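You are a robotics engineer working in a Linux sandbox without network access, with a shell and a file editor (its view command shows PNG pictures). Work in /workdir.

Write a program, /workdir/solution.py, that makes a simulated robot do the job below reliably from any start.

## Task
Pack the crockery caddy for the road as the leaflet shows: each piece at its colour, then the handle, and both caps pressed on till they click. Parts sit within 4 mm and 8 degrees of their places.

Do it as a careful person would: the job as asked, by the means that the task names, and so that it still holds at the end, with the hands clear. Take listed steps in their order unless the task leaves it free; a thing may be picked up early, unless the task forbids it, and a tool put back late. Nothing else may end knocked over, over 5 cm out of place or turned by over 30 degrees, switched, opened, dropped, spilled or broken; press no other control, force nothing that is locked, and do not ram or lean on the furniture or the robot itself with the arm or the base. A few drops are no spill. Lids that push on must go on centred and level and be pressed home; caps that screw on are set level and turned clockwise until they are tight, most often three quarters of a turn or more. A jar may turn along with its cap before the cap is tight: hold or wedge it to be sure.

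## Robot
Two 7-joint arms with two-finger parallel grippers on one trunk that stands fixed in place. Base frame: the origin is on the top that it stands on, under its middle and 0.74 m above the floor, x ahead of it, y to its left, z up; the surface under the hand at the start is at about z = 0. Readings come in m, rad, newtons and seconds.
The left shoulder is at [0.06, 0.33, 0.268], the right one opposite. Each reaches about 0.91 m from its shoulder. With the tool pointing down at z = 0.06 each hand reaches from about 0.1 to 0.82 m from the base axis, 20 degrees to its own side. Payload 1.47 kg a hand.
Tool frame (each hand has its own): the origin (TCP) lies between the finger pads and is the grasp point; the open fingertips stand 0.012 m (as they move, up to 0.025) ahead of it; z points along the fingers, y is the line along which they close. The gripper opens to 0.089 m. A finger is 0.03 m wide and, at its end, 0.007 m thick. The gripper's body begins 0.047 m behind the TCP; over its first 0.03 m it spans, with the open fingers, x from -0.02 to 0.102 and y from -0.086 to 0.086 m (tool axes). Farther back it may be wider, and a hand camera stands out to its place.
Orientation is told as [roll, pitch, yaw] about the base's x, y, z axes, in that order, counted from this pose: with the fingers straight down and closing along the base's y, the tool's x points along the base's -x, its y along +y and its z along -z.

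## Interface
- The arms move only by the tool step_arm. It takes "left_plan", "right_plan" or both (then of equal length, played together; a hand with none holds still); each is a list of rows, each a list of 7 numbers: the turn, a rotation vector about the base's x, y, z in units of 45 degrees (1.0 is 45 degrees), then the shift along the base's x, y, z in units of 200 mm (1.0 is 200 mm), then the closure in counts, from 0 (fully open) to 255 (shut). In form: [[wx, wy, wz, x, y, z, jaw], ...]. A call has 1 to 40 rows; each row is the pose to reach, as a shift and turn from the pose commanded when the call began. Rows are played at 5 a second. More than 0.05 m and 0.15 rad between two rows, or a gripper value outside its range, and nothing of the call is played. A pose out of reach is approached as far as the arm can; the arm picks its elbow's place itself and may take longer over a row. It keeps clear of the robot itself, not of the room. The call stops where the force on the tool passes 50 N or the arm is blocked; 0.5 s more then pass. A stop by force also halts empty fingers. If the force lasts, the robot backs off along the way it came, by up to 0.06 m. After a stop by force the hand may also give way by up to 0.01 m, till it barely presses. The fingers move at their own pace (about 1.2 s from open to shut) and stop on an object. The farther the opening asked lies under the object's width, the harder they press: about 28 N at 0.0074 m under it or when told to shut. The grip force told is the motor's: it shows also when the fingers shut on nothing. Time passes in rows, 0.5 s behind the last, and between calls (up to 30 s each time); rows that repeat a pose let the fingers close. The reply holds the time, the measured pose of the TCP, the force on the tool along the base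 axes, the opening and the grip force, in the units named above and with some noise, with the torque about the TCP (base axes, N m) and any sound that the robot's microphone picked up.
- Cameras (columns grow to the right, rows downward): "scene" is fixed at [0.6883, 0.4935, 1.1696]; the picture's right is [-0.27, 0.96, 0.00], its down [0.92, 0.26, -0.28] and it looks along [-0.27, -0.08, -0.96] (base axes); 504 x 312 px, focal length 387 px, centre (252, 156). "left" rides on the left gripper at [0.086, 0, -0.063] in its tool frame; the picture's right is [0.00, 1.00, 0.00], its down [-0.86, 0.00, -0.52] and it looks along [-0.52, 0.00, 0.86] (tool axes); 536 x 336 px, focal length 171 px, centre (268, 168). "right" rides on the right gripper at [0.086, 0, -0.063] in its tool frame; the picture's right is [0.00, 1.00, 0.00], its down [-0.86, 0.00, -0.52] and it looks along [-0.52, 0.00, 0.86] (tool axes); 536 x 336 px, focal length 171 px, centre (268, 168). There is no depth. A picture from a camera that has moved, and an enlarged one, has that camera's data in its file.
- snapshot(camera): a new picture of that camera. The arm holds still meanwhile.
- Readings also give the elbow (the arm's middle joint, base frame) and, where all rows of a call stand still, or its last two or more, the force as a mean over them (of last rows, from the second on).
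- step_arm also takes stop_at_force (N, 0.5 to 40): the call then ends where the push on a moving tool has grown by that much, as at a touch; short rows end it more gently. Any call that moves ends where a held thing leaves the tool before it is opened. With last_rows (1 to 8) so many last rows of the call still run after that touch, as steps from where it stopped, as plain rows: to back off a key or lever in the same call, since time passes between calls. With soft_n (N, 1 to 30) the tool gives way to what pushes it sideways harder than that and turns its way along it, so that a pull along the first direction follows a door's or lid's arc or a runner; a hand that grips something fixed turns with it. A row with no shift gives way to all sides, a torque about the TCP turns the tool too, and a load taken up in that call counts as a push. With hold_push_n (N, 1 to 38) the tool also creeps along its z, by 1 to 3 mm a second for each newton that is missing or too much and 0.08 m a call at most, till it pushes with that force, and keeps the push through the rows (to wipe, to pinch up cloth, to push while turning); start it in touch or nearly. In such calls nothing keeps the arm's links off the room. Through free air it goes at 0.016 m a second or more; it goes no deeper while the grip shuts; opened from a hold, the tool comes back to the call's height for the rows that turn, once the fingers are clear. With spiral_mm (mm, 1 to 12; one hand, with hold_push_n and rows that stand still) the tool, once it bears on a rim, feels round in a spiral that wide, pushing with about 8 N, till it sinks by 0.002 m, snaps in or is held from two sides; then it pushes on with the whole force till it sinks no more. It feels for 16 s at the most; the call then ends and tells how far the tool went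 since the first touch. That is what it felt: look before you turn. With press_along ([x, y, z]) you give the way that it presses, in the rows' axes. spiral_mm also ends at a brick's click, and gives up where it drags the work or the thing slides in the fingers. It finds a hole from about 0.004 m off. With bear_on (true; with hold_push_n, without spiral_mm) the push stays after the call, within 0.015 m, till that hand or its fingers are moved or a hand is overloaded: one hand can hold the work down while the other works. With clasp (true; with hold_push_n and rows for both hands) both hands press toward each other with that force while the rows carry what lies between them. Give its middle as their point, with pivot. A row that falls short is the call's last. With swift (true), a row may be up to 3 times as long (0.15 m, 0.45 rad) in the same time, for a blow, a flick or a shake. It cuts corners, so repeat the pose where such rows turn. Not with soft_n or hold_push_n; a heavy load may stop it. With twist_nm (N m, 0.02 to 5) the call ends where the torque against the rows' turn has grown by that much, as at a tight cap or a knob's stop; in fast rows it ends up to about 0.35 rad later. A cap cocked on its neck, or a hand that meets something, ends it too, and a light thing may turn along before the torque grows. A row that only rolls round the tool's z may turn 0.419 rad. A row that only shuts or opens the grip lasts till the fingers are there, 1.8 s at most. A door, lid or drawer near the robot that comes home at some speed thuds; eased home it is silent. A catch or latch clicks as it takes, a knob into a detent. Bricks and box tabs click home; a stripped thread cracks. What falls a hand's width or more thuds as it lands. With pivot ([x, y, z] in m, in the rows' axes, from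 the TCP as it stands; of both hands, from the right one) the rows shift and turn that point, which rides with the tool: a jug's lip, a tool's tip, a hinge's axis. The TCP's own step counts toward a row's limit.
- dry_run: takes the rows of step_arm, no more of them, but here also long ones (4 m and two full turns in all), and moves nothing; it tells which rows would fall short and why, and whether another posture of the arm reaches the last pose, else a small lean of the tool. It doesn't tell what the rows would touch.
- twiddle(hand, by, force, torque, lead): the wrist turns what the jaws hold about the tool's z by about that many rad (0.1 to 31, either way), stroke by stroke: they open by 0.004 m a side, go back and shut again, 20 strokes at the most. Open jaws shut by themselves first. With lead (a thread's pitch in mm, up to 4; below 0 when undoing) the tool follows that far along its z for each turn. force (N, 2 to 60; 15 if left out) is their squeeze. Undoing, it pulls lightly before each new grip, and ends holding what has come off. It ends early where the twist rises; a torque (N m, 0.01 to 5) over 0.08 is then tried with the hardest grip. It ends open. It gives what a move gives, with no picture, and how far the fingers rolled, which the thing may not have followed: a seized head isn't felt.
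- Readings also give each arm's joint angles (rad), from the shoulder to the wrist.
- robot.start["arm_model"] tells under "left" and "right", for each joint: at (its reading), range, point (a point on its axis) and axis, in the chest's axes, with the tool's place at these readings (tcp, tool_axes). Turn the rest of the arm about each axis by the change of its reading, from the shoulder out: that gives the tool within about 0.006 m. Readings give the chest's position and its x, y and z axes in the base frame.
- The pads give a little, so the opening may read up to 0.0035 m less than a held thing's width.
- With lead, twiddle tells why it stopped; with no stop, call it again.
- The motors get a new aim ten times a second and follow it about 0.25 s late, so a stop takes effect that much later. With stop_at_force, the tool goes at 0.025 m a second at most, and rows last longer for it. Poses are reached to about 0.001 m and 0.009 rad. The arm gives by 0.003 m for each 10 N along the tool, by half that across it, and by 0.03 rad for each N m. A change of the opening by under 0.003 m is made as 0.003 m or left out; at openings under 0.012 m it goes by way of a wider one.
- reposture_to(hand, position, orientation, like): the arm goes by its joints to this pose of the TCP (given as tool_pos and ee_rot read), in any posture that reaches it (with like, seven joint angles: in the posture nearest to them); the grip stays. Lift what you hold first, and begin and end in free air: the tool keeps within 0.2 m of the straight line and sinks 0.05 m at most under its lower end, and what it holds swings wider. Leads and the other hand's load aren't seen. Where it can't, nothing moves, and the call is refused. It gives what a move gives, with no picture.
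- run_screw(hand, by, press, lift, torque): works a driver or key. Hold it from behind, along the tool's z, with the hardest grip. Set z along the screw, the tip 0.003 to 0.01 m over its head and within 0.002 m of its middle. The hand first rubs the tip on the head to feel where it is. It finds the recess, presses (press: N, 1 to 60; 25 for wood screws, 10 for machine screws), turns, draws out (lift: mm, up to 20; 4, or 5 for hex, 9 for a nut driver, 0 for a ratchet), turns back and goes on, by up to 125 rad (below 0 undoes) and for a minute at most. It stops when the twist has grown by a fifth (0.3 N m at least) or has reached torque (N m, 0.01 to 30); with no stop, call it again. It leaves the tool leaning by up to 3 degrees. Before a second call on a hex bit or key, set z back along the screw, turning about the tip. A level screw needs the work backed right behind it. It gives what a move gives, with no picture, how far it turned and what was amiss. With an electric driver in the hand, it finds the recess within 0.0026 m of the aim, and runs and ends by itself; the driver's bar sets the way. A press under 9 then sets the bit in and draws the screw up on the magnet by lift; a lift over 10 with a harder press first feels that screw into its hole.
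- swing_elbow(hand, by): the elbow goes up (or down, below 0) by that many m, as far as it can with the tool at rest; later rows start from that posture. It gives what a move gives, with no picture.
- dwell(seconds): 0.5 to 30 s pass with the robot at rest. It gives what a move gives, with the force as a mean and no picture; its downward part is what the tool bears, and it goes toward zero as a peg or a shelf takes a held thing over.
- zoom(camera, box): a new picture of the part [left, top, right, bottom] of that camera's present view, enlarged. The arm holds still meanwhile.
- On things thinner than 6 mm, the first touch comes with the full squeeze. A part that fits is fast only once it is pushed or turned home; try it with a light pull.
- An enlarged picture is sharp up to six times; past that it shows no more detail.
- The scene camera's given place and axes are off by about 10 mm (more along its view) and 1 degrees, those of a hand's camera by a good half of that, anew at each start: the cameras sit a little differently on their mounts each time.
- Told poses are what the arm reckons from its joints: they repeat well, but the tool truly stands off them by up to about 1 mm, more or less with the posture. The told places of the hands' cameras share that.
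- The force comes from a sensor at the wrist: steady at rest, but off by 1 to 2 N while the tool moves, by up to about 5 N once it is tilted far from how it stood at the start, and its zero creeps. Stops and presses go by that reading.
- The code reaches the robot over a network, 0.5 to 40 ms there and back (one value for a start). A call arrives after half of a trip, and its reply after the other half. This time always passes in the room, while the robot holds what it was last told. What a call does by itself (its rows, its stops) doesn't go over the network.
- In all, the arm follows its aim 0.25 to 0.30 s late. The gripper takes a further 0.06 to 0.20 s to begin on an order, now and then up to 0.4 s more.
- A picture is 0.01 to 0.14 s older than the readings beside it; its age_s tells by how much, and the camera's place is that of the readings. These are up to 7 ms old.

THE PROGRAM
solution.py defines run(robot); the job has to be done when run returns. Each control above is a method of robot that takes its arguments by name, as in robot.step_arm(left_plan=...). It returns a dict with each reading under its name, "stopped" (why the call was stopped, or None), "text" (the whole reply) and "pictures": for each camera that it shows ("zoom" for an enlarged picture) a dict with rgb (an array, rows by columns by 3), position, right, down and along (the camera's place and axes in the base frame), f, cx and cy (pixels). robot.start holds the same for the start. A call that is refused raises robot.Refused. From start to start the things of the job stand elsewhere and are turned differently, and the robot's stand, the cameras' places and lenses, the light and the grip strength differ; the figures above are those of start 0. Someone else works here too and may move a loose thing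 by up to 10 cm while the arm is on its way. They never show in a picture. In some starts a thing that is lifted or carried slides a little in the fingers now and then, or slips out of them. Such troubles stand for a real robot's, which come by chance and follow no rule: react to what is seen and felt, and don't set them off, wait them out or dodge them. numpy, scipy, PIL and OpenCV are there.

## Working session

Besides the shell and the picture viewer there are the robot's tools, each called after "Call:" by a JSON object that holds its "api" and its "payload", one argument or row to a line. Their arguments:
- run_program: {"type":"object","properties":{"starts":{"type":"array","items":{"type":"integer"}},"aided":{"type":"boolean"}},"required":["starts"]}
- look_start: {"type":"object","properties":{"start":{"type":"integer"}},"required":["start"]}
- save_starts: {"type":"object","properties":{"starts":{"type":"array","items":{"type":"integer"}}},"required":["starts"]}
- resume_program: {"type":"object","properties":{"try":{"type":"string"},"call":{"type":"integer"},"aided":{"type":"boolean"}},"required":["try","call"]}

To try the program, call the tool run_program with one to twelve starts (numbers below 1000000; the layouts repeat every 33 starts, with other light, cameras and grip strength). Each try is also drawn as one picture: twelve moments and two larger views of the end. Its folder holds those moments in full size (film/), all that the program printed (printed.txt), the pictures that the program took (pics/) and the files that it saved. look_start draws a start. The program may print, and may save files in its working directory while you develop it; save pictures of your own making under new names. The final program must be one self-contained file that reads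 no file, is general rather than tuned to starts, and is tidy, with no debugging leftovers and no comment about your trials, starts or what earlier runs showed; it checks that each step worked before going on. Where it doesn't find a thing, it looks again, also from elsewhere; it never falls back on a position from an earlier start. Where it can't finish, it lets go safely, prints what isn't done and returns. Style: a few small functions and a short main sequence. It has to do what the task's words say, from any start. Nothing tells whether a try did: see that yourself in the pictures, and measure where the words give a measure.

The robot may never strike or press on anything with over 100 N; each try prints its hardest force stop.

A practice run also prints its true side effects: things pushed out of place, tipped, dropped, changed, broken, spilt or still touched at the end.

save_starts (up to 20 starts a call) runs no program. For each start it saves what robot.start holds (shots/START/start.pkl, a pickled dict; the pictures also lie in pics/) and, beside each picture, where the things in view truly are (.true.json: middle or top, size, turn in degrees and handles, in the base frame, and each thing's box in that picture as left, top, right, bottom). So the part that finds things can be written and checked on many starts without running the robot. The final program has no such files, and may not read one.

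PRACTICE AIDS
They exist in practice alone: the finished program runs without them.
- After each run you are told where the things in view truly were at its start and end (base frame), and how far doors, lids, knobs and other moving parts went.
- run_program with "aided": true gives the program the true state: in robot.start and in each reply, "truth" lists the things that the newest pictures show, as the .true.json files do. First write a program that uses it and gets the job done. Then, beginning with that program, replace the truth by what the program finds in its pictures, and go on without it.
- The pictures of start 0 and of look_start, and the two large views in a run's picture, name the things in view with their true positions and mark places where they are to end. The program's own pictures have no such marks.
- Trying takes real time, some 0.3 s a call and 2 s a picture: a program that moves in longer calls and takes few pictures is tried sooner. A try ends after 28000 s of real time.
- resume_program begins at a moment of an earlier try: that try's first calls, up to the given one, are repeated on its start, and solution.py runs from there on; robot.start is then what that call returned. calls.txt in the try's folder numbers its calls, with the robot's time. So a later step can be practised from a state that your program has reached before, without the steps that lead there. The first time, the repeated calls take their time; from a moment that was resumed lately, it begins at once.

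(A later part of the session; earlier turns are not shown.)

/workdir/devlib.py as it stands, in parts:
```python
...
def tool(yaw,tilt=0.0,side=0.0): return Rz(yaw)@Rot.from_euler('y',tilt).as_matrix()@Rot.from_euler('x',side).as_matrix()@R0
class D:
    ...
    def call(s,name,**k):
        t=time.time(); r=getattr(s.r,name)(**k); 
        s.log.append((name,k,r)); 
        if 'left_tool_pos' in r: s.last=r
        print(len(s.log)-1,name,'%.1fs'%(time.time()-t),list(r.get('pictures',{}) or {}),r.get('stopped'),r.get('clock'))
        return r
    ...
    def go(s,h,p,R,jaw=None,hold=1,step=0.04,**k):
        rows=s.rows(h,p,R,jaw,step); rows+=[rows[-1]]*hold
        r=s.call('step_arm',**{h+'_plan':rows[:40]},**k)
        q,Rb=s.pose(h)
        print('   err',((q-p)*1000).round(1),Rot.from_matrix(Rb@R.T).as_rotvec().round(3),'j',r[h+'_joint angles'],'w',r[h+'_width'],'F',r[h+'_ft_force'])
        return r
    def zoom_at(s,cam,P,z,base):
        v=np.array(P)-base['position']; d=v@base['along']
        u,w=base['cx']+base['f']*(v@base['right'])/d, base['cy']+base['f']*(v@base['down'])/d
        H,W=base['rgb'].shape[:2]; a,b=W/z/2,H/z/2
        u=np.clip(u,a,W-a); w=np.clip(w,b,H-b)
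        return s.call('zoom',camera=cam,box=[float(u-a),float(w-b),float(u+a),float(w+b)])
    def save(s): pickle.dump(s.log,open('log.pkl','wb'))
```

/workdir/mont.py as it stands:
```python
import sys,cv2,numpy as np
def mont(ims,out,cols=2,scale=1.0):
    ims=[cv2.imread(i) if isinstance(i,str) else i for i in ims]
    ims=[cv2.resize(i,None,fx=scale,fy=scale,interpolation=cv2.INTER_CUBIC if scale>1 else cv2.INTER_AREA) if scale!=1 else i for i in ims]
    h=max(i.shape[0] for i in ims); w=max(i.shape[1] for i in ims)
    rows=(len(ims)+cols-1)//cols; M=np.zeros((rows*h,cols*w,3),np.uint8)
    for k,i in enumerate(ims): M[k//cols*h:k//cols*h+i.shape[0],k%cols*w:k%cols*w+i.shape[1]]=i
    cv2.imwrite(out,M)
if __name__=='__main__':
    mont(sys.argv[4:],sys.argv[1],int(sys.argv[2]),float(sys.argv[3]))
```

View /workdir/v/a.png

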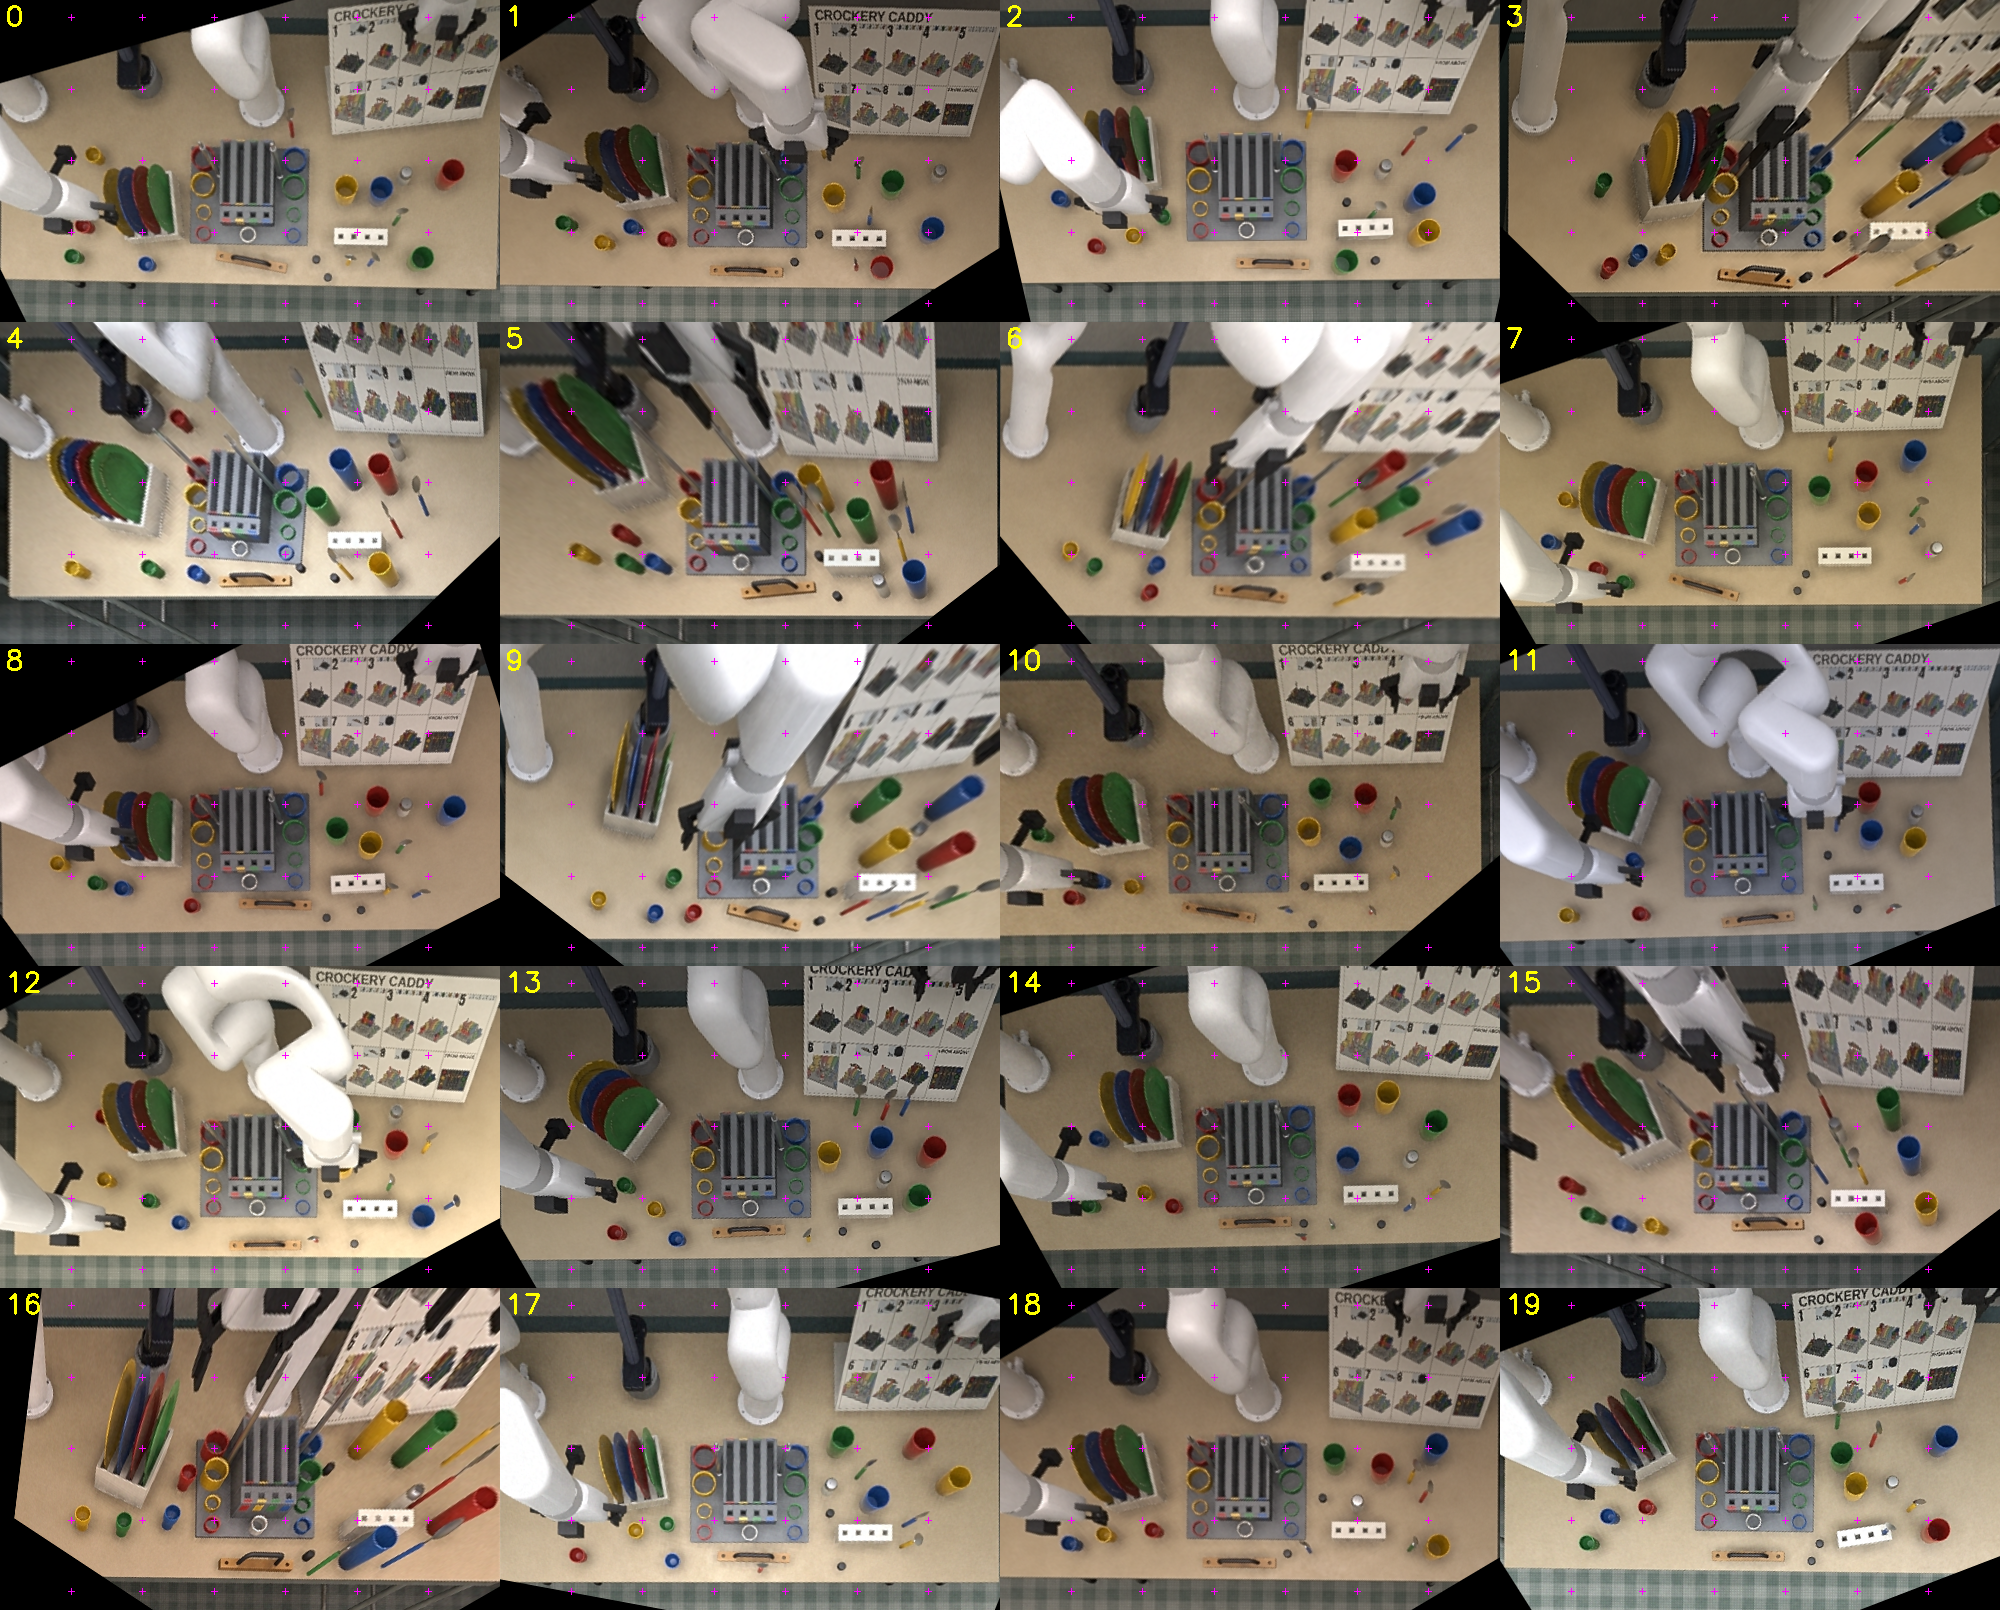

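```bash
cd /workdir; cat > e2.py <<'E'
def run(robot):
    d=D(robot)
    sc=robot.start['pictures']['scene']
    def look(P,zs):
        b=d.call('snapshot',camera='left')['pictures']['left']
        for p,z in zip(P,zs): d.zoom_at('left',p,z,b)
    try:
        # gripper shape from the scene camera
        d.go('right',[0.46,0.03,0.36],tool(0))
        for yaw,jaw in [(-0.58,0),(-0.58-1.571,0),(-0.58-3.142,255),(-0.58-3.142,128)]:
            d.go('right',[0.5,0.0,0.25],tool(yaw),jaw=jaw,hold=8)
            d.zoom_at('scene',(0.5,0,0.32),1.9,sc)
        d.go('right',[0.45,-0.2,0.3],tool(-2.5),jaw=0)
        d.go('right',[0.25,-0.6,0.33],tool(-2.5),jaw=0)
        for j in [32,64,96,128,160,192,208,224,240,255,224,192,128,64,0]:
            d.go('right',[0.25,-0.6,0.33],tool(-2.5),jaw=j,hold=6)
        d.go('left',[0.42,0.45,0.33],tool(-1.0))
        C=np.array([0.31,0.31,0.02])
        for p,yaw,tilt in [((0.36,0.46,0.27),-1.57,0),((0.40,0.36,0.26),-2.3,0.0),((0.40,0.31,0.25),-3.14,0),((0.42,0.31,0.36),-3.14,0),((0.50,0.31,0.22),-3.14,-0.3),((0.38,0.22,0.26),-3.9,0),((0.33,0.15,0.27),-4.7,0),((0.36,0.2,0.33),-4.7,0.3),((0.42,0.31,0.3),-5.6,0.3)]:
            d.go('left',p,tool(yaw,tilt),hold=2)
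            look([C,C+[0.08,0.08,0],C+[0.08,-0.08,0],C+[-0.08,0.08,0],C+[-0.08,-0.08,0]],[2,3.5,3.5,3.5,3.5])
        # plates and egg cups
        d.go('left',(0.40,0.1,0.28),tool(-3.55),hold=2); look([(0.26,-0.05,0.1),(0.41,0.06,0.02)],[2,6])
        d.go('left',(0.28,-0.05,0.26),tool(-3.55),hold=2); look([(0.26,-0.05,0.15)],[2])
        d.go('left',(0.5,0.07,0.26),tool(-3.14,-0.4),hold=2)
        d.go('left',(0.5,0.07,0.1),tool(-3.14,-0.4),hold=2); look([(0.41,0.06,0.02),(0.26,-0.05,0.1)],[5,2.5])
        d.go('left',(0.5,0.07,0.26),tool(-3.14,0),hold=2)
        # handle, cap, spoon
        d.go('left',(0.5,0.31,0.26),tool(-3.14,0),hold=2)
        d.go('left',(0.5,0.31,0.13),tool(-3.14,0),hold=2); look([(0.53,0.31,0.0),(0.51,0.47,0.01),(0.55,0.45,0.07),(0.55,0.45,0.12)],[2,6,2,4])
        d.go('left',(0.5,0.31,0.26),tool(-3.14,0),hold=2)
        for p,yaw in [((0.52,0.5,0.22),-3.14),((0.45,0.62,0.22),-2.3),((0.36,0.72,0.22),-1.6)]:
            d.go('left',p,tool(yaw,0),hold=2); look([(0.55,0.45,0.12),(0.52,0.66,0.12),(0.36,0.73,0.12),(0.51,0.56,0.04),(0.36,0.68,0.03)],[4,4,4,3,5])
        d.go('left',(0.33,0.72,0.22),tool(-3.14,-0.45),hold=2)
        b=d.call('snapshot',camera='left')['pictures']['left']
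        for P,z in [((0.55,0.45,0.07),4.5),((0.55,0.45,0.12),6),((0.51,0.56,0.04),6),((0.41,0.06,0.02),6),((0.51,0.47,0.01),6),((0.53,0.31,0.01),4),((0.25,0.22,0.18),6),((0.36,0.68,0.03),6),((0.26,-0.05,0.09),2.5),((0.36,0.73,0.12),6),((0.52,0.66,0.12),6)]:
            d.zoom_at('scene',P,z,sc)
        for P in [(0.05,0.8,0.06),(0.05,0.72,0.06),(0.05,0.58,0.06)]: d.zoom_at('left',P,6,b)
    finally:
        d.save()
E
cat devlib.py e2.py > solution.py
```

```text
(no output)
```

Call:
{"api": "run_program", "payload": {
  "starts": [16]
}}

```text
start 16: the program ran to its end; ended at 87 s after 148 calls; force stops 0; side effects: none; picture: runs/004_start16/film.png
truly, at the start (base frame, m): red picnic plate middle [0.268, -0.036, 0.089], turned 66.0 degrees; red picnic cup middle [0.413, 0.807, 0.043], turned 107.0 degrees; red egg cup middle [0.305, 0.099, 0.019], turned 177.0 degrees; red picnic spoon middle [0.358, 0.735, 0.073], turned -131.0 degrees; yellow picnic plate middle [0.239, -0.102, 0.089], turned 66.0 degrees; yellow picnic cup middle [0.202, 0.585, 0.043], turned 162.0 degrees; yellow egg cup middle [0.419, -0.181, 0.019], turned -18.0 degrees; yellow picnic spoon middle [0.236, 0.827, 0.073], turned 135.0 degrees; green picnic plate middle [0.283, -0.003, 0.089], turned 66.0 degrees; green picnic cup middle [0.224, 0.706, 0.043], turned -106.0 degrees; green egg cup middle [0.435, -0.071, 0.019], turned -135.0 degrees; green picnic spoon middle [0.547, 0.454, 0.073], turned 12.0 degrees; blue picnic plate middle [0.254, -0.069, 0.089], turned 66.0 degrees; blue picnic cup middle [0.511, 0.562, 0.043], turned -131.0 degrees; blue egg cup middle [0.413, 0.057, 0.019], turned 178.0 degrees; blue picnic spoon middle [0.523,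 0.661, 0.073], turned -105.0 degrees
truly, at the end (base frame, m): red picnic plate middle [0.268, -0.036, 0.089], turned 66.0 degrees; red picnic cup middle [0.413, 0.807, 0.043], turned 107.0 degrees; red egg cup middle [0.305, 0.099, 0.019], turned 177.0 degrees; red picnic spoon middle [0.358, 0.735, 0.073], turned -131.0 degrees; yellow picnic plate middle [0.239, -0.102, 0.089], turned 66.0 degrees; yellow picnic cup middle [0.202, 0.585, 0.043], turned 162.0 degrees; yellow egg cup middle [0.419, -0.181, 0.019], turned -18.0 degrees; yellow picnic spoon middle [0.236, 0.827, 0.073], turned 135.0 degrees; green picnic plate middle [0.283, -0.003, 0.089], turned 66.0 degrees; green picnic cup middle [0.224, 0.706, 0.043], turned -106.0 degrees; green egg cup middle [0.435, -0.071, 0.019], turned -135.0 degrees; green picnic spoon middle [0.547, 0.454, 0.073], turned 12.0 degrees; blue picnic plate middle [0.254, -0.069, 0.089], turned 66.0 degrees; blue picnic cup middle [0.511, 0.562, 0.043], turned -131.0 degrees; blue egg cup middle [0.413, 0.057, 0.019], turned 178.0 degrees; blue picnic spoon middle [0.523, 0.661, 0.073], turned -105.0 degrees
.5 -0.3 -0.1] [-0.     0.002 -0.002] j [0.96, 0.136, -0.454, 1.799, 0.065, 1.223, 0.487] w 0.0888 F [-0.3, -0.2, 0.2]
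104 step_arm 2.2s [] None 73.0
   err [-0.1  0.4 -0.2] [-0.002  0.002 -0.002] j [0.798, -0.154, -0.712, 2.075, -0.106, 1.189, 0.133] w 0.0888 F [-0.2, -0.1, 0.2]
105 step_arm 1.6s [] None 74.8
   err [0.  0.2 0.7] [ 0.002 -0.004 -0.002] j [0.766, 0.047, -0.723, 2.302, 0.042, 0.801, 0.014] w 0.0888 F [0.1, -0.3, 0.3]
106 snapshot 0.5s ['left'] None None
107 zoom 0.3s ['zoom'] None None
108 zoom 0.3s ['zoom'] None None
109 zoom 0.3s ['zoom'] None None
110 zoom 0.3s ['zoom'] None None
111 step_arm 1.7s [] None 76.6
   err [-0.3 -0.4  0.1] [-0.002  0.002 -0.001] j [0.749, -0.148, -0.665, 2.073, -0.096, 1.189, 0.126] w 0.0888 F [-0.1, 0.0, 0.1]
112 step_arm 1.8s [] None 78.5
   err [ 0.   0.6 -0.4] [0.002 0.003 0.004] j [0.578, 0.14, -0.974, 1.969, 0.127, 1.101, -0.445] w 0.0888 F [-0.2, 0.2, 0.2]
113 snapshot 0.4s ['left'] None None
114 zoom 0.3s ['zoom'] None None
115 zoom 0.2s ['zoom'] None None
116 zoom 0.2s ['zoom'] None None
117 zoom 0.3s ['zoom'] None None
118 zoom 0.3s ['zoom'] None None
119 step_arm 2.1s [] None 80.9
   err [-0.3 -1.   0.1] [ 0.002 -0.004  0.001] j [0.45, 0.131, -1.131, 1.997, 0.134, 1.089, 0.103] w 0.0888 F [0.0, 0.0, 0.4]
120 snapshot 0.4s ['left'] None None
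121 zoom 0.3s ['zoom'] None None
122 zoom 0.3s ['zoom'] None None
123 zoom 0.3s ['zoom'] None None
124 zoom 0.3s ['zoom'] None None
125 zoom 0.2s ['zoom'] None None
126 step_arm 1.9s [] None 83.2
   err [ 0.4  0.7 -0.1] [-0.003  0.002 -0.   ] j [0.269, 0.269, -1.283, 1.951, 0.286, 1.133, 0.414] w 0.0888 F [0.1, -0.2, 0.3]
127 snapshot 0.4s ['left'] None None
128 zoom 0.3s ['zoom'] None None
129 zoom 0.2s ['zoom'] None None
130 zoom 0.2s ['zoom'] None None
131 zoom 0.3s ['zoom'] None None
132 zoom 0.3s ['zoom'] None None
133 step_arm 3.2s [] None 86.8
   err [0.2 0.  0.4] [-0.005 -0.005  0.   ] j [-0.017, 0.396, -0.932, 1.74, -0.04, 1.429, -0.942] w 0.0888 F [0.3, -0.4, 0.0]
134 snapshot 0.4s ['left'] None None
135 zoom 0.3s ['zoom'] None None
136 zoom 0.2s ['zoom'] None None
137 zoom 0.2s ['zoom'] None None
138 zoom 0.2s ['zoom'] None None
139 zoom 0.3s ['zoom'] None None
140 zoom 0.3s ['zoom'] None None
141 zoom 0.3s ['zoom'] None None
142 zoom 0.2s ['zoom'] None None
143 zoom 0.3s ['zoom'] None None
144 zoom 0.3s ['zoom'] None None
145 zoom 0.2s ['zoom'] None None
146 zoom 0.3s ['zoom'] None None
147 zoom 0.2s ['zoom'] None None
148 zoom 0.2s ['zoom'] None None
```

```bash
cd /workdir; d=$(ls -d runs/* | tail -1); echo $d; grep -v zoom $d/printed.txt | grep -v snapshot | paste - - | cut -c1-220
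```

```text
runs/004_start16
1 step_arm 1.2s [] None 1.2	   err [ 0.2 -0.4  0.2] [0. 0. 0.] j [0.614, 0.229, 0.141, 1.381, -0.031, 1.536, -2.388] w 0.0888 F [0.2, 0.0, 0.1]
2 step_arm 3.0s [] None 4.4	   err [-0.2  0.  -0.5] [0.001 0.004 0.002] j [0.583, 0.258, 0.068, 1.653, -0.016, 1.232, -1.909] w 0.0888 F [0.0, 0.2, 0.1]
4 step_arm 4.5s [] None 9.1	   err [0.2 0.  0. ] [-0.001  0.003  0.002] j [0.695, 0.26, -0.058, 1.649, 0.016, 1.236, -0.361] w 0.0888 F [0.3, 0.3, -0.1]
6 step_arm 4.3s [] None 13.9	   err [-0.3  0.6  0.2] [ 0.001  0.001 -0.001] j [0.862, 0.265, -0.25, 1.651, 0.072, 1.234, 1.178] w 0.0 F [0.1, -0.2, 0.4]
8 step_arm 2.1s [] None 16.3	   err [0.2 0.2 0.4] [ 0.001  0.001 -0.001] j [0.86, 0.265, -0.251, 1.651, 0.072, 1.234, 1.176] w 0.0448 F [0.1, 0.0, 0.1]
10 step_arm 2.6s [] None 19.0	   err [ 0.2 -0.2 -0.8] [ 0.    -0.004 -0.007] j [0.709, -0.25, -0.344, 2.08, -0.087, 1.293, -0.237] w 0.0888 F [0.5, 0.0, 0.0]
11 step_arm 3.4s [] stopped in row 12 (right hand): the arm was blocked (forearm on something outside); the commanded pose is now the measured one 22.6	   err [49.7 70.6 -5.1] [-0.005 -0.     0.016] j [0.421, -0.871, -0.
12 step_arm 1.9s [] stopped in row 3 (right hand): the arm was blocked (forearm on something outside); the commanded pose is now the measured one 24.5	   err [47.3 44.9 -2.3] [-0.016  0.006  0.031] j [0.422, -0.85, -0.75
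13 step_arm 1.6s [] stopped in row 3 (right hand): the arm was blocked (forearm on something outside); the commanded pose is now the measured one 26.2	   err [45.6 29.5 -1.2] [-0.011  0.003  0.027] j [0.422, -0.838, -0.7
14 step_arm 1.6s [] stopped in row 3 (right hand): the arm was blocked (forearm on something outside); the commanded pose is now the measured one 28.0	   err [44.3 18.3 -0.7] [-0.012  0.004  0.022] j [0.422, -0.826, -0.8
15 step_arm 1.8s [] stopped in row 3 (right hand): the arm was blocked (forearm on something outside); the commanded pose is now the measured one 29.7	   err [43.  11.2 -0.7] [-0.011  0.006  0.023] j [0.421, -0.817, -0.8
16 step_arm 1.6s [] stopped in row 3 (right hand): the arm was blocked (forearm on something outside); the commanded pose is now the measured one 31.5	   err [41.8  6.2  0. ] [-0.013  0.005  0.016] j [0.417, -0.81, -0.83
17 step_arm 1.6s [] stopped in row 3 (right hand): the arm was blocked (forearm on something outside); the commanded pose is now the measured one 33.2	   err [40.9  3.7  1.4] [-0.015  0.008  0.018] j [0.412, -0.805, -0.8
18 step_arm 1.7s [] stopped in row 3 (right hand): the arm was blocked (forearm on something outside); the commanded pose is now the measured one 35.0	   err [41.2  2.   2.6] [-0.013  0.003  0.016] j [0.41, -0.801, -0.84
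19 step_arm 0.9s [] stopped in row 3 (right hand): the arm was blocked (forearm on something outside); the commanded pose is now the measured one 35.9	   err [28.9  2.7  2.8] [-0.017  0.007  0.021] j [0.379, -0.829, -0.8
20 step_arm 0.8s [] stopped in row 2 (right hand): the arm was blocked (forearm on something outside); the commanded pose is now the measured one 36.8	   err [28.4  4.6  2.5] [-0.021  0.013  0.027] j [0.375, -0.829, -0.8
21 step_arm 0.9s [] stopped in row 2 (right hand): the arm was blocked (forearm on something outside); the commanded pose is now the measured one 37.6	   err [28.1  6.9  3.1] [-0.026  0.015  0.034] j [0.372, -0.831, -0.7
22 step_arm 0.8s [] stopped in row 2 (right hand): the arm was blocked (forearm on something outside); the commanded pose is now the measured one 38.4	   err [27.8  9.2  3.1] [-0.029  0.019  0.037] j [0.37, -0.831, -0.79
23 step_arm 1.0s [] stopped in row 2 (right hand): the arm was blocked (forearm on something outside); the commanded pose is now the measured one 39.2	   err [27.4 10.8  3.1] [-0.031  0.024  0.044] j [0.368, -0.833, -0.7
24 step_arm 0.9s [] stopped in row 2 (right hand): the arm was blocked (forearm on something outside); the commanded pose is now the measured one 40.0	   err [26.8 12.7  2.3] [-0.035  0.03   0.055] j [0.367, -0.833, -0.7
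25 step_arm 0.9s [] stopped in row 2 (right hand): the arm was blocked (forearm on something outside); the commanded pose is now the measured one 40.9	   err [26.1 14.4  2. ] [-0.033  0.034  0.062] j [0.367, -0.833, -0.7
26 step_arm 1.6s [] stopped in row 2 (right hand): the arm was blocked; the commanded pose is now the measured one 42.5	   err [38.5 15.5  2.4] [-0.035  0.037  0.063] j [0.389, -0.794, -0.791, 2.143, -0.576, 1.639, -0.96
27 step_arm 1.8s [] stopped in row 6 (left hand): the arm was blocked (upper arm on something outside); the commanded pose is now the measured one 44.1	   err [-15.1 -42.8   4.4] [-0.    -0.006  0.527] j [1.314, -1.045, 
28 step_arm 1.2s [] stopped in row 2 (left hand): the arm was blocked (upper arm on something outside); the commanded pose is now the measured one 44.9	   err [ 43.7 -52.4  64.7] [ 0.005 -0.008  1.083] j [1.333, -1.066, 
35 step_arm 1.4s [] stopped in row 2 (left hand): the arm was blocked (upper arm on something outside); the commanded pose is now the measured one 46.1	   err [ 2.9 48.7 74.8] [ 0.014 -0.02   1.801] j [1.346, -1.072, -0.
42 step_arm 1.0s [] stopped in row 2 (left hand): the arm was blocked (upper arm on something outside); the commanded pose is now the measured one 46.9	   err [ 3.  98.5 84.6] [ 0.007 -0.038  2.643] j [1.349, -1.07, -0.8
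49 step_arm 1.7s [] stopped in row 2 (left hand): the arm was blocked (upper arm on something outside); the commanded pose is now the measured one 48.3	   err [-18.1  98.3 -25.2] [ 0.019 -0.051  2.64 ] j [1.365, -1.077, 
56 step_arm 2.1s [] stopped in row 2 (left hand): the arm was blocked (upper arm on something outside); the commanded pose is now the measured one 50.2	   err [-98.   98.9 115.1] [ 0.423 -0.176  2.615] j [1.381, -1.077, 
63 step_arm 0.7s [] stopped in row 1 (left hand): the arm was blocked (upper arm on something outside); the commanded pose is now the measured one 50.9	   err [ 22.3 188.7  75.5] [ 0.005  0.084 -2.878] j [1.379, -1.075, 
70 step_arm 1.0s [] stopped in row 2 (left hand): the arm was blocked (upper arm on something outside); the commanded pose is now the measured one 51.8	   err [ 71.5 255.7  64.5] [ 0.032  0.07  -2.042] j [1.384, -1.073, 
77 step_arm 3.8s [] None 56.1	   err [-0.6  0.3 -1.1] [-0.     0.     0.003] j [0.99, -0.752, -0.555, 2.342, -0.115, 1.309, -1.0] w 0.0888 F [0.2, 0.6, -0.1]
84 step_arm 2.0s [] None 58.5	   err [0.6 0.  0.6] [-0.003  0.003  0.003] j [1.382, -0.653, -1.112, 2.014, -0.307, 1.609, -2.033] w 0.0888 F [0.2, 0.1, -0.3]
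91 step_arm 3.5s [] None 62.7	   err [-0.1  0.2 -0.3] [-0.002  0.006 -0.005] j [0.991, -0.241, -0.361, 2.126, -0.084, 1.246, 0.255] w 0.0888 F [-0.1, 0.0, 0.1]
95 step_arm 1.8s [] None 64.7	   err [ 0.2 -0.6  0.3] [ 0.003  0.003 -0.003] j [1.134, -0.117, -0.084, 2.075, -0.01, 1.185, 0.642] w 0.0888 F [0.0, 0.1, 0.1]
98 step_arm 2.1s [] None 67.1	   err [-0.2  0.8 -0.2] [ 0.002 -0.004 -0.001] j [0.757, 0.471, -0.424, 1.335, 0.319, 1.749, 0.337] w 0.0888 F [0.2, -0.4, -0.1]
99 step_arm 1.6s [] None 68.8	   err [-0.2 -0.3  0.1] [ 0.002 -0.002  0.006] j [0.778, 0.597, -0.403, 1.616, 0.382, 1.368, 0.251] w 0.0888 F [0.1, -0.2, -0.1]
103 step_arm 1.6s [] None 70.6	   err [ 0.5 -0.3 -0.1] [-0.     0.002 -0.002] j [0.96, 0.136, -0.454, 1.799, 0.065, 1.223, 0.487] w 0.0888 F [-0.3, -0.2, 0.2]
104 step_arm 2.2s [] None 73.0	   err [-0.1  0.4 -0.2] [-0.002  0.002 -0.002] j [0.798, -0.154, -0.712, 2.075, -0.106, 1.189, 0.133] w 0.0888 F [-0.2, -0.1, 0.2]
105 step_arm 1.6s [] None 74.8	   err [0.  0.2 0.7] [ 0.002 -0.004 -0.002] j [0.766, 0.047, -0.723, 2.302, 0.042, 0.801, 0.014] w 0.0888 F [0.1, -0.3, 0.3]
111 step_arm 1.7s [] None 76.6	   err [-0.3 -0.4  0.1] [-0.002  0.002 -0.001] j [0.749, -0.148, -0.665, 2.073, -0.096, 1.189, 0.126] w 0.0888 F [-0.1, 0.0, 0.1]
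112 step_arm 1.8s [] None 78.5	   err [ 0.   0.6 -0.4] [0.002 0.003 0.004] j [0.578, 0.14, -0.974, 1.969, 0.127, 1.101, -0.445] w 0.0888 F [-0.2, 0.2, 0.2]
119 step_arm 2.1s [] None 80.9	   err [-0.3 -1.   0.1] [ 0.002 -0.004  0.001] j [0.45, 0.131, -1.131, 1.997, 0.134, 1.089, 0.103] w 0.0888 F [0.0, 0.0, 0.4]
126 step_arm 1.9s [] None 83.2	   err [ 0.4  0.7 -0.1] [-0.003  0.002 -0.   ] j [0.269, 0.269, -1.283, 1.951, 0.286, 1.133, 0.414] w 0.0888 F [0.1, -0.2, 0.3]
133 step_arm 3.2s [] None 86.8	   err [0.2 0.  0.4] [-0.005 -0.005  0.   ] j [-0.017, 0.396, -0.932, 1.74, -0.04, 1.429, -0.942] w 0.0888 F [0.3, -0.4, 0.0]
```

```bash
cd /workdir; cat > kin.py <<'E'
import numpy as np,pickle
from scipy.spatial.transform import Rotation as Rot
np.set_printoptions(precision=3,suppress=True,linewidth=170)
class K:
    def __init__(s,st,h):
        m=st['arm_model'][h]; s.at=np.array(m['at']); s.pt=np.array(m['point'])+st['chest position']; s.ax=np.array(m['axis']); s.ax/=np.linalg.norm(s.ax,axis=1)[:,None]
        s.tcp=np.array(m['tcp'])+st['chest position']; s.R=np.array(m['tool_axes']).T; s.rng=np.array(m['range'])
    def fk(s,q):
        R=np.eye(3);t=np.zeros(3);P=[];A=[]
        for i in range(7):
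            P.append(R@s.pt[i]+t);A.append(R@s.ax[i])
            r=Rot.from_rotvec(s.ax[i]*(q[i]-s.at[i])).as_matrix()
            t=t+R@(s.pt[i]-r@s.pt[i]);R=R@r
        return R@s.tcp+t,R@s.R,np.array(P),np.array(A)
E
python3 -c "
from kin import *
L=pickle.load(open('runs/004_start16/log.pkl','rb')); st=L[0][2]
print(st['left_joint angles'],st['left_elbow'])
for i in [10,11,14,18,25,26,27,28,35,42,63,70,77,84]:
    n,k,r=L[i]; h='left' if 'left_plan' in k else 'right'
    q=np.array(r[h+'_joint angles']); x,R,P,A=K(st,h).fk(q)
    print(i,h,bool(r['stopped']),q,'j3',P[2],'el',P[3],'wr',P[4],'tcp',x)
for k in range(20):
    s=pickle.load(open(f'shots/{k}/start.pkl','rb')); print(k,s['left_joint angles'],s['left_elbow'],s['right_joint angles'])
print([ (L[i][1]['right_plan'][-1][-1],L[i][2]['right_width']) for i in range(11,27)])
"; cd runs/004_start16; python3 - <<'E'
import pickle,sys
sys.path.insert(0,'/workdir')
from mont import mont
L=pickle.load(open('log.pkl','rb'))
g=lambda i:list(L[i][2]['pictures'].values())[0]['rgb'][...,::-1]
mont([g(i) for i in [3,5,7,9]],'/workdir/v/a.png',2,1.8)
E
```

```text
[0.986, -0.761, -0.742, 2.169, -0.485, 1.583, -2.745] [-0.007, 0.4951, 0.507]
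10 right False [ 0.709 -0.25  -0.344  2.08  -0.087  1.293 -0.237] j3 [ 0.005 -0.377  0.552] el [ 0.053 -0.359  0.564] wr [ 0.379 -0.23   0.547] tcp [ 0.45 -0.2   0.3 ]
11 right True [ 0.421 -0.871 -0.71   2.244 -0.527  1.621 -0.773] j3 [-0.145 -0.422  0.457] el [-0.107 -0.442  0.487] wr [ 0.225 -0.52   0.572] tcp [ 0.3   -0.529  0.326]
14 right True [ 0.422 -0.826 -0.813  2.15  -0.576  1.625 -0.895] j3 [-0.137 -0.418  0.467] el [-0.099 -0.443  0.493] wr [ 0.221 -0.561  0.577] tcp [ 0.294 -0.581  0.33 ]
18 right True [ 0.41  -0.801 -0.84   2.115 -0.578  1.62  -0.939] j3 [-0.133 -0.414  0.472] el [-0.095 -0.44   0.497] wr [ 0.219 -0.574  0.58 ] tcp [ 0.291 -0.598  0.333]
25 right True [ 0.367 -0.833 -0.777  2.162 -0.588  1.655 -0.962] j3 [-0.142 -0.408  0.465] el [-0.106 -0.433  0.493] wr [ 0.211 -0.558  0.581] tcp [ 0.277 -0.585  0.333]
26 right True [ 0.389 -0.794 -0.791  2.143 -0.576  1.639 -0.96 ] j3 [-0.133 -0.409  0.474] el [-0.095 -0.434  0.5  ] wr [ 0.223 -0.557  0.581] tcp [ 0.288 -0.585  0.333]
27 left True [ 1.314 -1.045 -0.878  2.08  -0.757  1.805 -3.065] j3 [-0.005  0.575  0.415] el [0.039 0.569 0.444] wr [0.339 0.447 0.581] tcp [0.405 0.407 0.334]
28 left True [ 1.333 -1.066 -0.873  2.079 -0.773  1.829 -3.061] j3 [-0.001  0.579  0.41 ] el [0.042 0.573 0.439] wr [0.338 0.448 0.581] tcp [0.403 0.408 0.334]
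35 left True [ 1.346 -1.072 -0.869  2.079 -0.787  1.847 -3.065] j3 [0.003 0.581 0.408] el [0.045 0.574 0.438] wr [0.339 0.445 0.582] tcp [0.403 0.409 0.334]
42 left True [ 1.349 -1.07  -0.867  2.079 -0.791  1.85  -3.06 ] j3 [0.003 0.581 0.409] el [0.046 0.574 0.439] wr [0.339 0.443 0.582] tcp [0.403 0.409 0.335]
63 left True [ 1.379 -1.075 -0.864  2.073 -0.815  1.883 -3.039] j3 [0.011 0.583 0.408] el [0.053 0.575 0.438] wr [0.341 0.438 0.584] tcp [0.403 0.409 0.335]
70 left True [ 1.384 -1.073 -0.86   2.079 -0.815  1.885 -2.991] j3 [0.012 0.583 0.408] el [0.054 0.574 0.438] wr [0.341 0.433 0.584] tcp [0.402 0.406 0.335]
77 left False [ 0.99  -0.752 -0.555  2.342 -0.115  1.309 -1.   ] j3 [-0.05   0.497  0.482] el [-0.009  0.485  0.513] wr [0.294 0.312 0.553] tcp [0.359 0.2   0.329]
84 left False [ 1.382 -0.653 -1.112  2.014 -0.307  1.609 -2.033] j3 [0.026 0.505 0.501] el [0.076 0.496 0.515] wr [0.409 0.389 0.546] tcp [0.42  0.31  0.301]
0 [-1.497, -0.264, -0.047, 2.143, -0.014, 1.26, 1.604] [0.0561, 0.3039, 0.5649] [0.606, 0.208, 0.14, 1.522, -0.03, 1.415, -2.396]
1 [-0.979, -0.56, 0.286, 2.143, 0.15, 1.539, 2.405] [0.0087, 0.2278, 0.5429] [0.771, 0.096, 0.099, 1.578, -0.01, 1.468, -2.271]
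2 [-1.513, -0.264, -0.031, 2.117, -0.009, 1.29, 1.599] [0.057, 0.3042, 0.565] [0.473, 0.347, 0.417, 1.426, -0.141, 1.396, -2.25]
3 [-1.499, -0.267, -0.045, 2.066, -0.012, 1.342, 1.604] [0.056, 0.3031, 0.5639] [0.513, 0.159, 0.197, 1.7, -0.031, 1.286, -2.426]
4 [-1.491, -0.258, -0.051, 1.927, -0.012, 1.473, 1.604] [0.0551, 0.306, 0.565] [1.826, -0.661, -1.553, 1.941, -0.695, 1.292, -2.637]
5 [-0.796, -0.389, 0.209, 2.201, 0.082, 1.325, 2.519] [0.0231, 0.2771, 0.5589] [0.771, 0.063, 0.08, 1.731, -0.005, 1.347, -2.288]
6 [-1.531, -0.26, -0.016, 1.937, -0.003, 1.464, 1.597] [0.0581, 0.3061, 0.565] [0.794, 0.087, 0.072, 1.627, -0.007, 1.428, -2.276]
7 [-1.477, -0.258, -0.03, 1.923, -0.007, 1.475, 1.637] [0.0562, 0.3059, 0.565] [0.288, 0.393, 0.391, 1.478, -0.152, 1.3, -2.449]
8 [-1.529, -0.267, -0.017, 2.086, -0.005, 1.323, 1.595] [0.058, 0.3041, 0.565] [0.775, 0.119, 0.117, 1.662, -0.016, 1.36, -2.246]
9 [-0.85, -0.398, 0.232, 2.107, 0.091, 1.424, 2.496] [0.025, 0.2721, 0.5578] [0.717, 0.295, 0.077, 1.585, -0.024, 1.264, -2.346]
10 [-1.463, -0.26, -0.021, 2.155, -0.007, 1.246, 1.658] [0.0562, 0.306, 0.5649] [0.682, 0.248, 0.077, 1.395, -0.019, 1.497, -2.382]
11 [-0.958, -0.534, 0.319, 2.33, 0.166, 1.326, 2.421] [0.012, 0.2339, 0.5461] [0.445, 0.332, 0.421, 1.539, -0.138, 1.3, -2.26]
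12 [-0.782, -0.38, 0.213, 2.211, 0.082, 1.304, 2.536] [0.0249, 0.2791, 0.5591] [0.384, 0.288, 0.328, 1.578, -0.096, 1.292, -2.416]
13 [-1.52, -0.267, -0.026, 2.073, -0.007, 1.335, 1.599] [0.057, 0.303, 0.5641] [0.616, 0.215, 0.134, 1.515, -0.03, 1.412, -2.391]
14 [-1.51, -0.257, -0.033, 1.923, -0.009, 1.475, 1.599] [0.0568, 0.3061, 0.5649] [0.606, 0.206, 0.138, 1.569, -0.028, 1.368, -2.396]
15 [-0.874, -0.445, 0.298, 2.11, 0.127, 1.459, 2.524] [0.0199, 0.2579, 0.5539] [0.524, 0.155, 0.187, 1.639, -0.03, 1.351, -2.426]
16 [0.986, -0.761, -0.742, 2.169, -0.485, 1.583, -2.745] [-0.007, 0.4951, 0.507] [0.614, 0.213, 0.133, 1.52, -0.028, 1.41, -2.393]
17 [-1.459, -0.267, -0.021, 2.063, -0.005, 1.347, 1.663] [0.0559, 0.304, 0.565] [0.435, 0.11, 0.239, 1.548, -0.026, 1.487, -2.468]
18 [-1.45, -0.265, -0.03, 1.99, -0.009, 1.417, 1.662] [0.0553, 0.304, 0.565] [0.632, 0.199, 0.106, 1.628, -0.024, 1.312, -2.4]
19 [-1.518, -0.26, -0.026, 1.946, -0.007, 1.456, 1.599] [0.057, 0.3052, 0.5649] [0.733, 0.045, 0.101, 1.854, 0.0, 1.246, -2.306]
[(0, 0.0888), (32, 0.078), (64, 0.0668), (96, 0.056), (128, 0.044), (160, 0.0328), (192, 0.022), (208, 0.0159), (224, 0.0108), (240, 0.006), (255, 0.0), (224, 0.0108), (192, 0.022), (128, 0.044), (64, 0.0668), (0, 0.0888)]
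```

View /workdir/v/a.png

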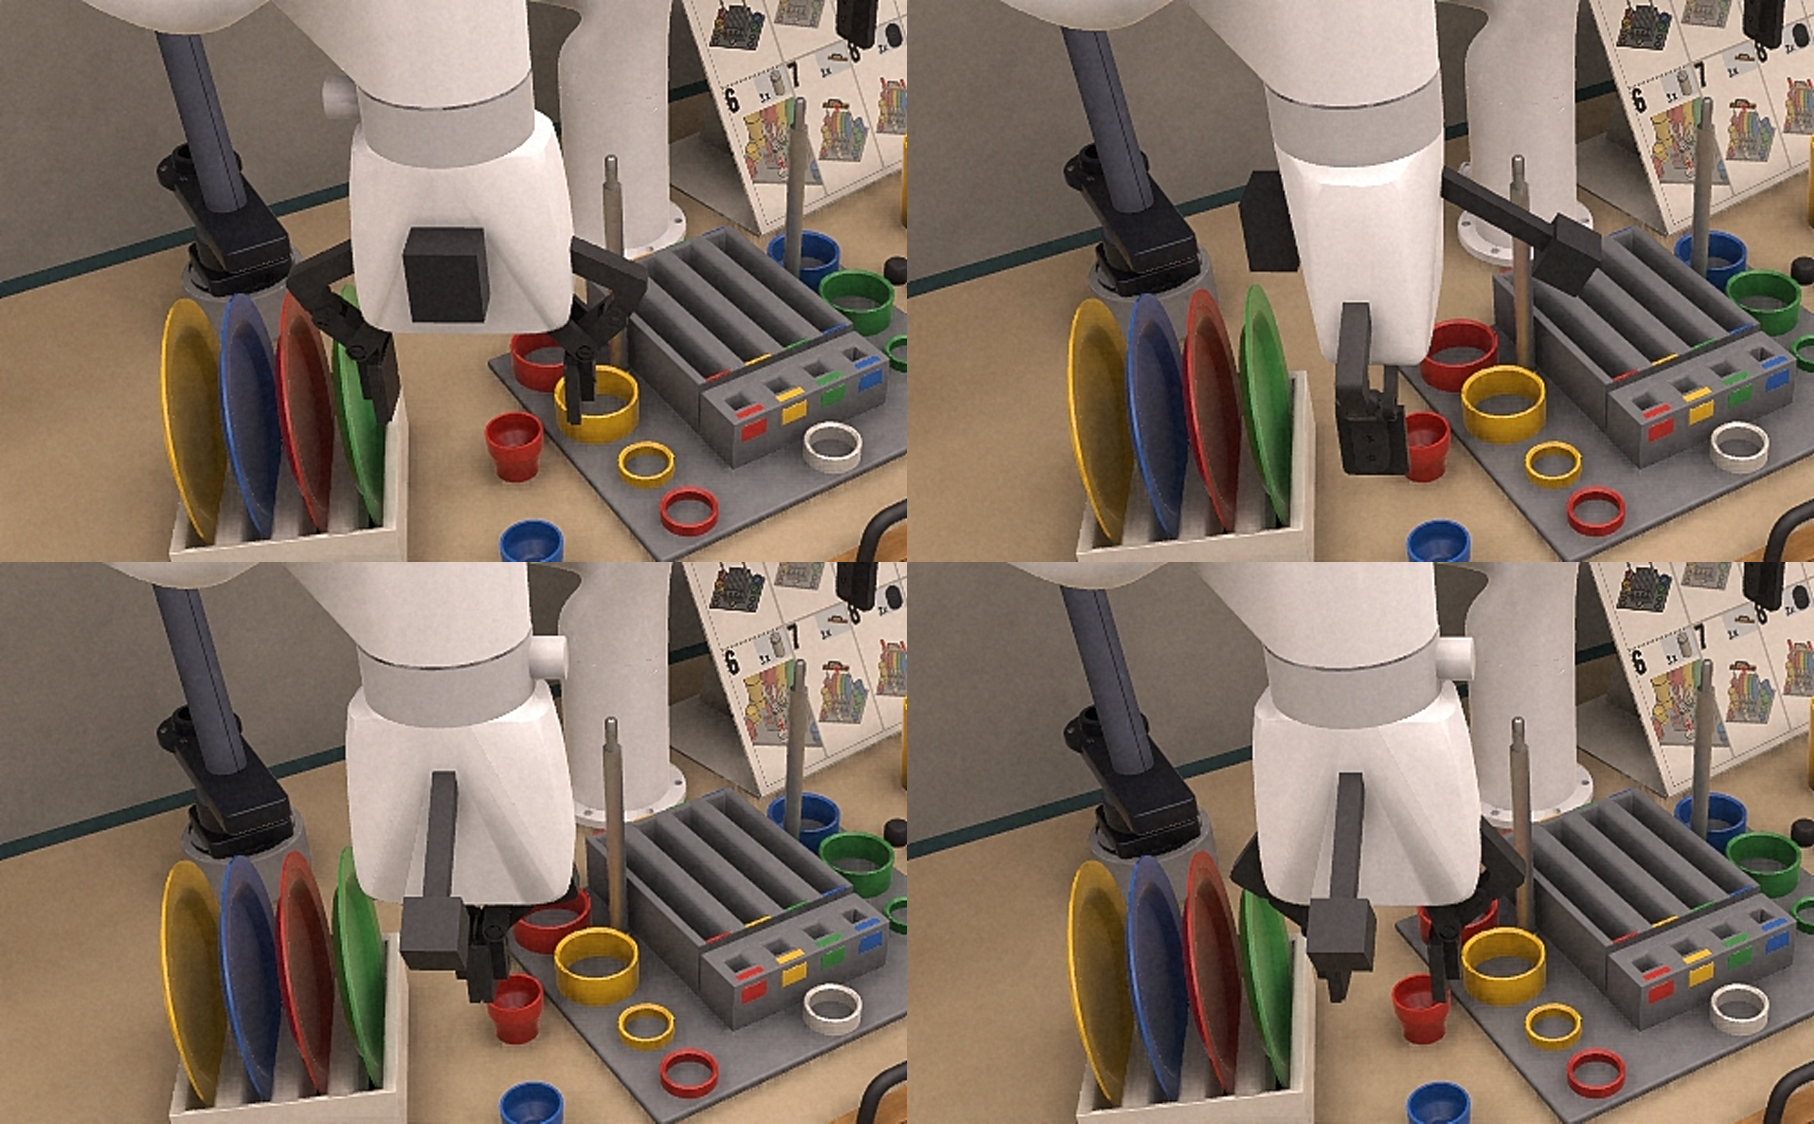

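```bash
cd /workdir; cat > showlog.py <<'E'
import pickle,sys
from mont import mont
L=pickle.load(open(sys.argv[1]+'/log.pkl','rb'))
g=lambda i:list(L[i][2]['pictures'].values())[0]['rgb'][...,::-1].copy()
import cv2
ims=[]
for i in map(int,sys.argv[4:]):
    I=g(i); cv2.putText(I,str(i),(3,16),0,0.55,(0,255,255),1); ims.append(I)
mont(ims,'/workdir/v/a.png',int(sys.argv[2]),float(sys.argv[3]))
E
python3 showlog.py runs/004_start16 4 0.93 93 94 97 101 102 107 108 110 114 115 122 124 128 130 135 136 137 138 139 140 141 142 143 146
```

```text
(no output)
```

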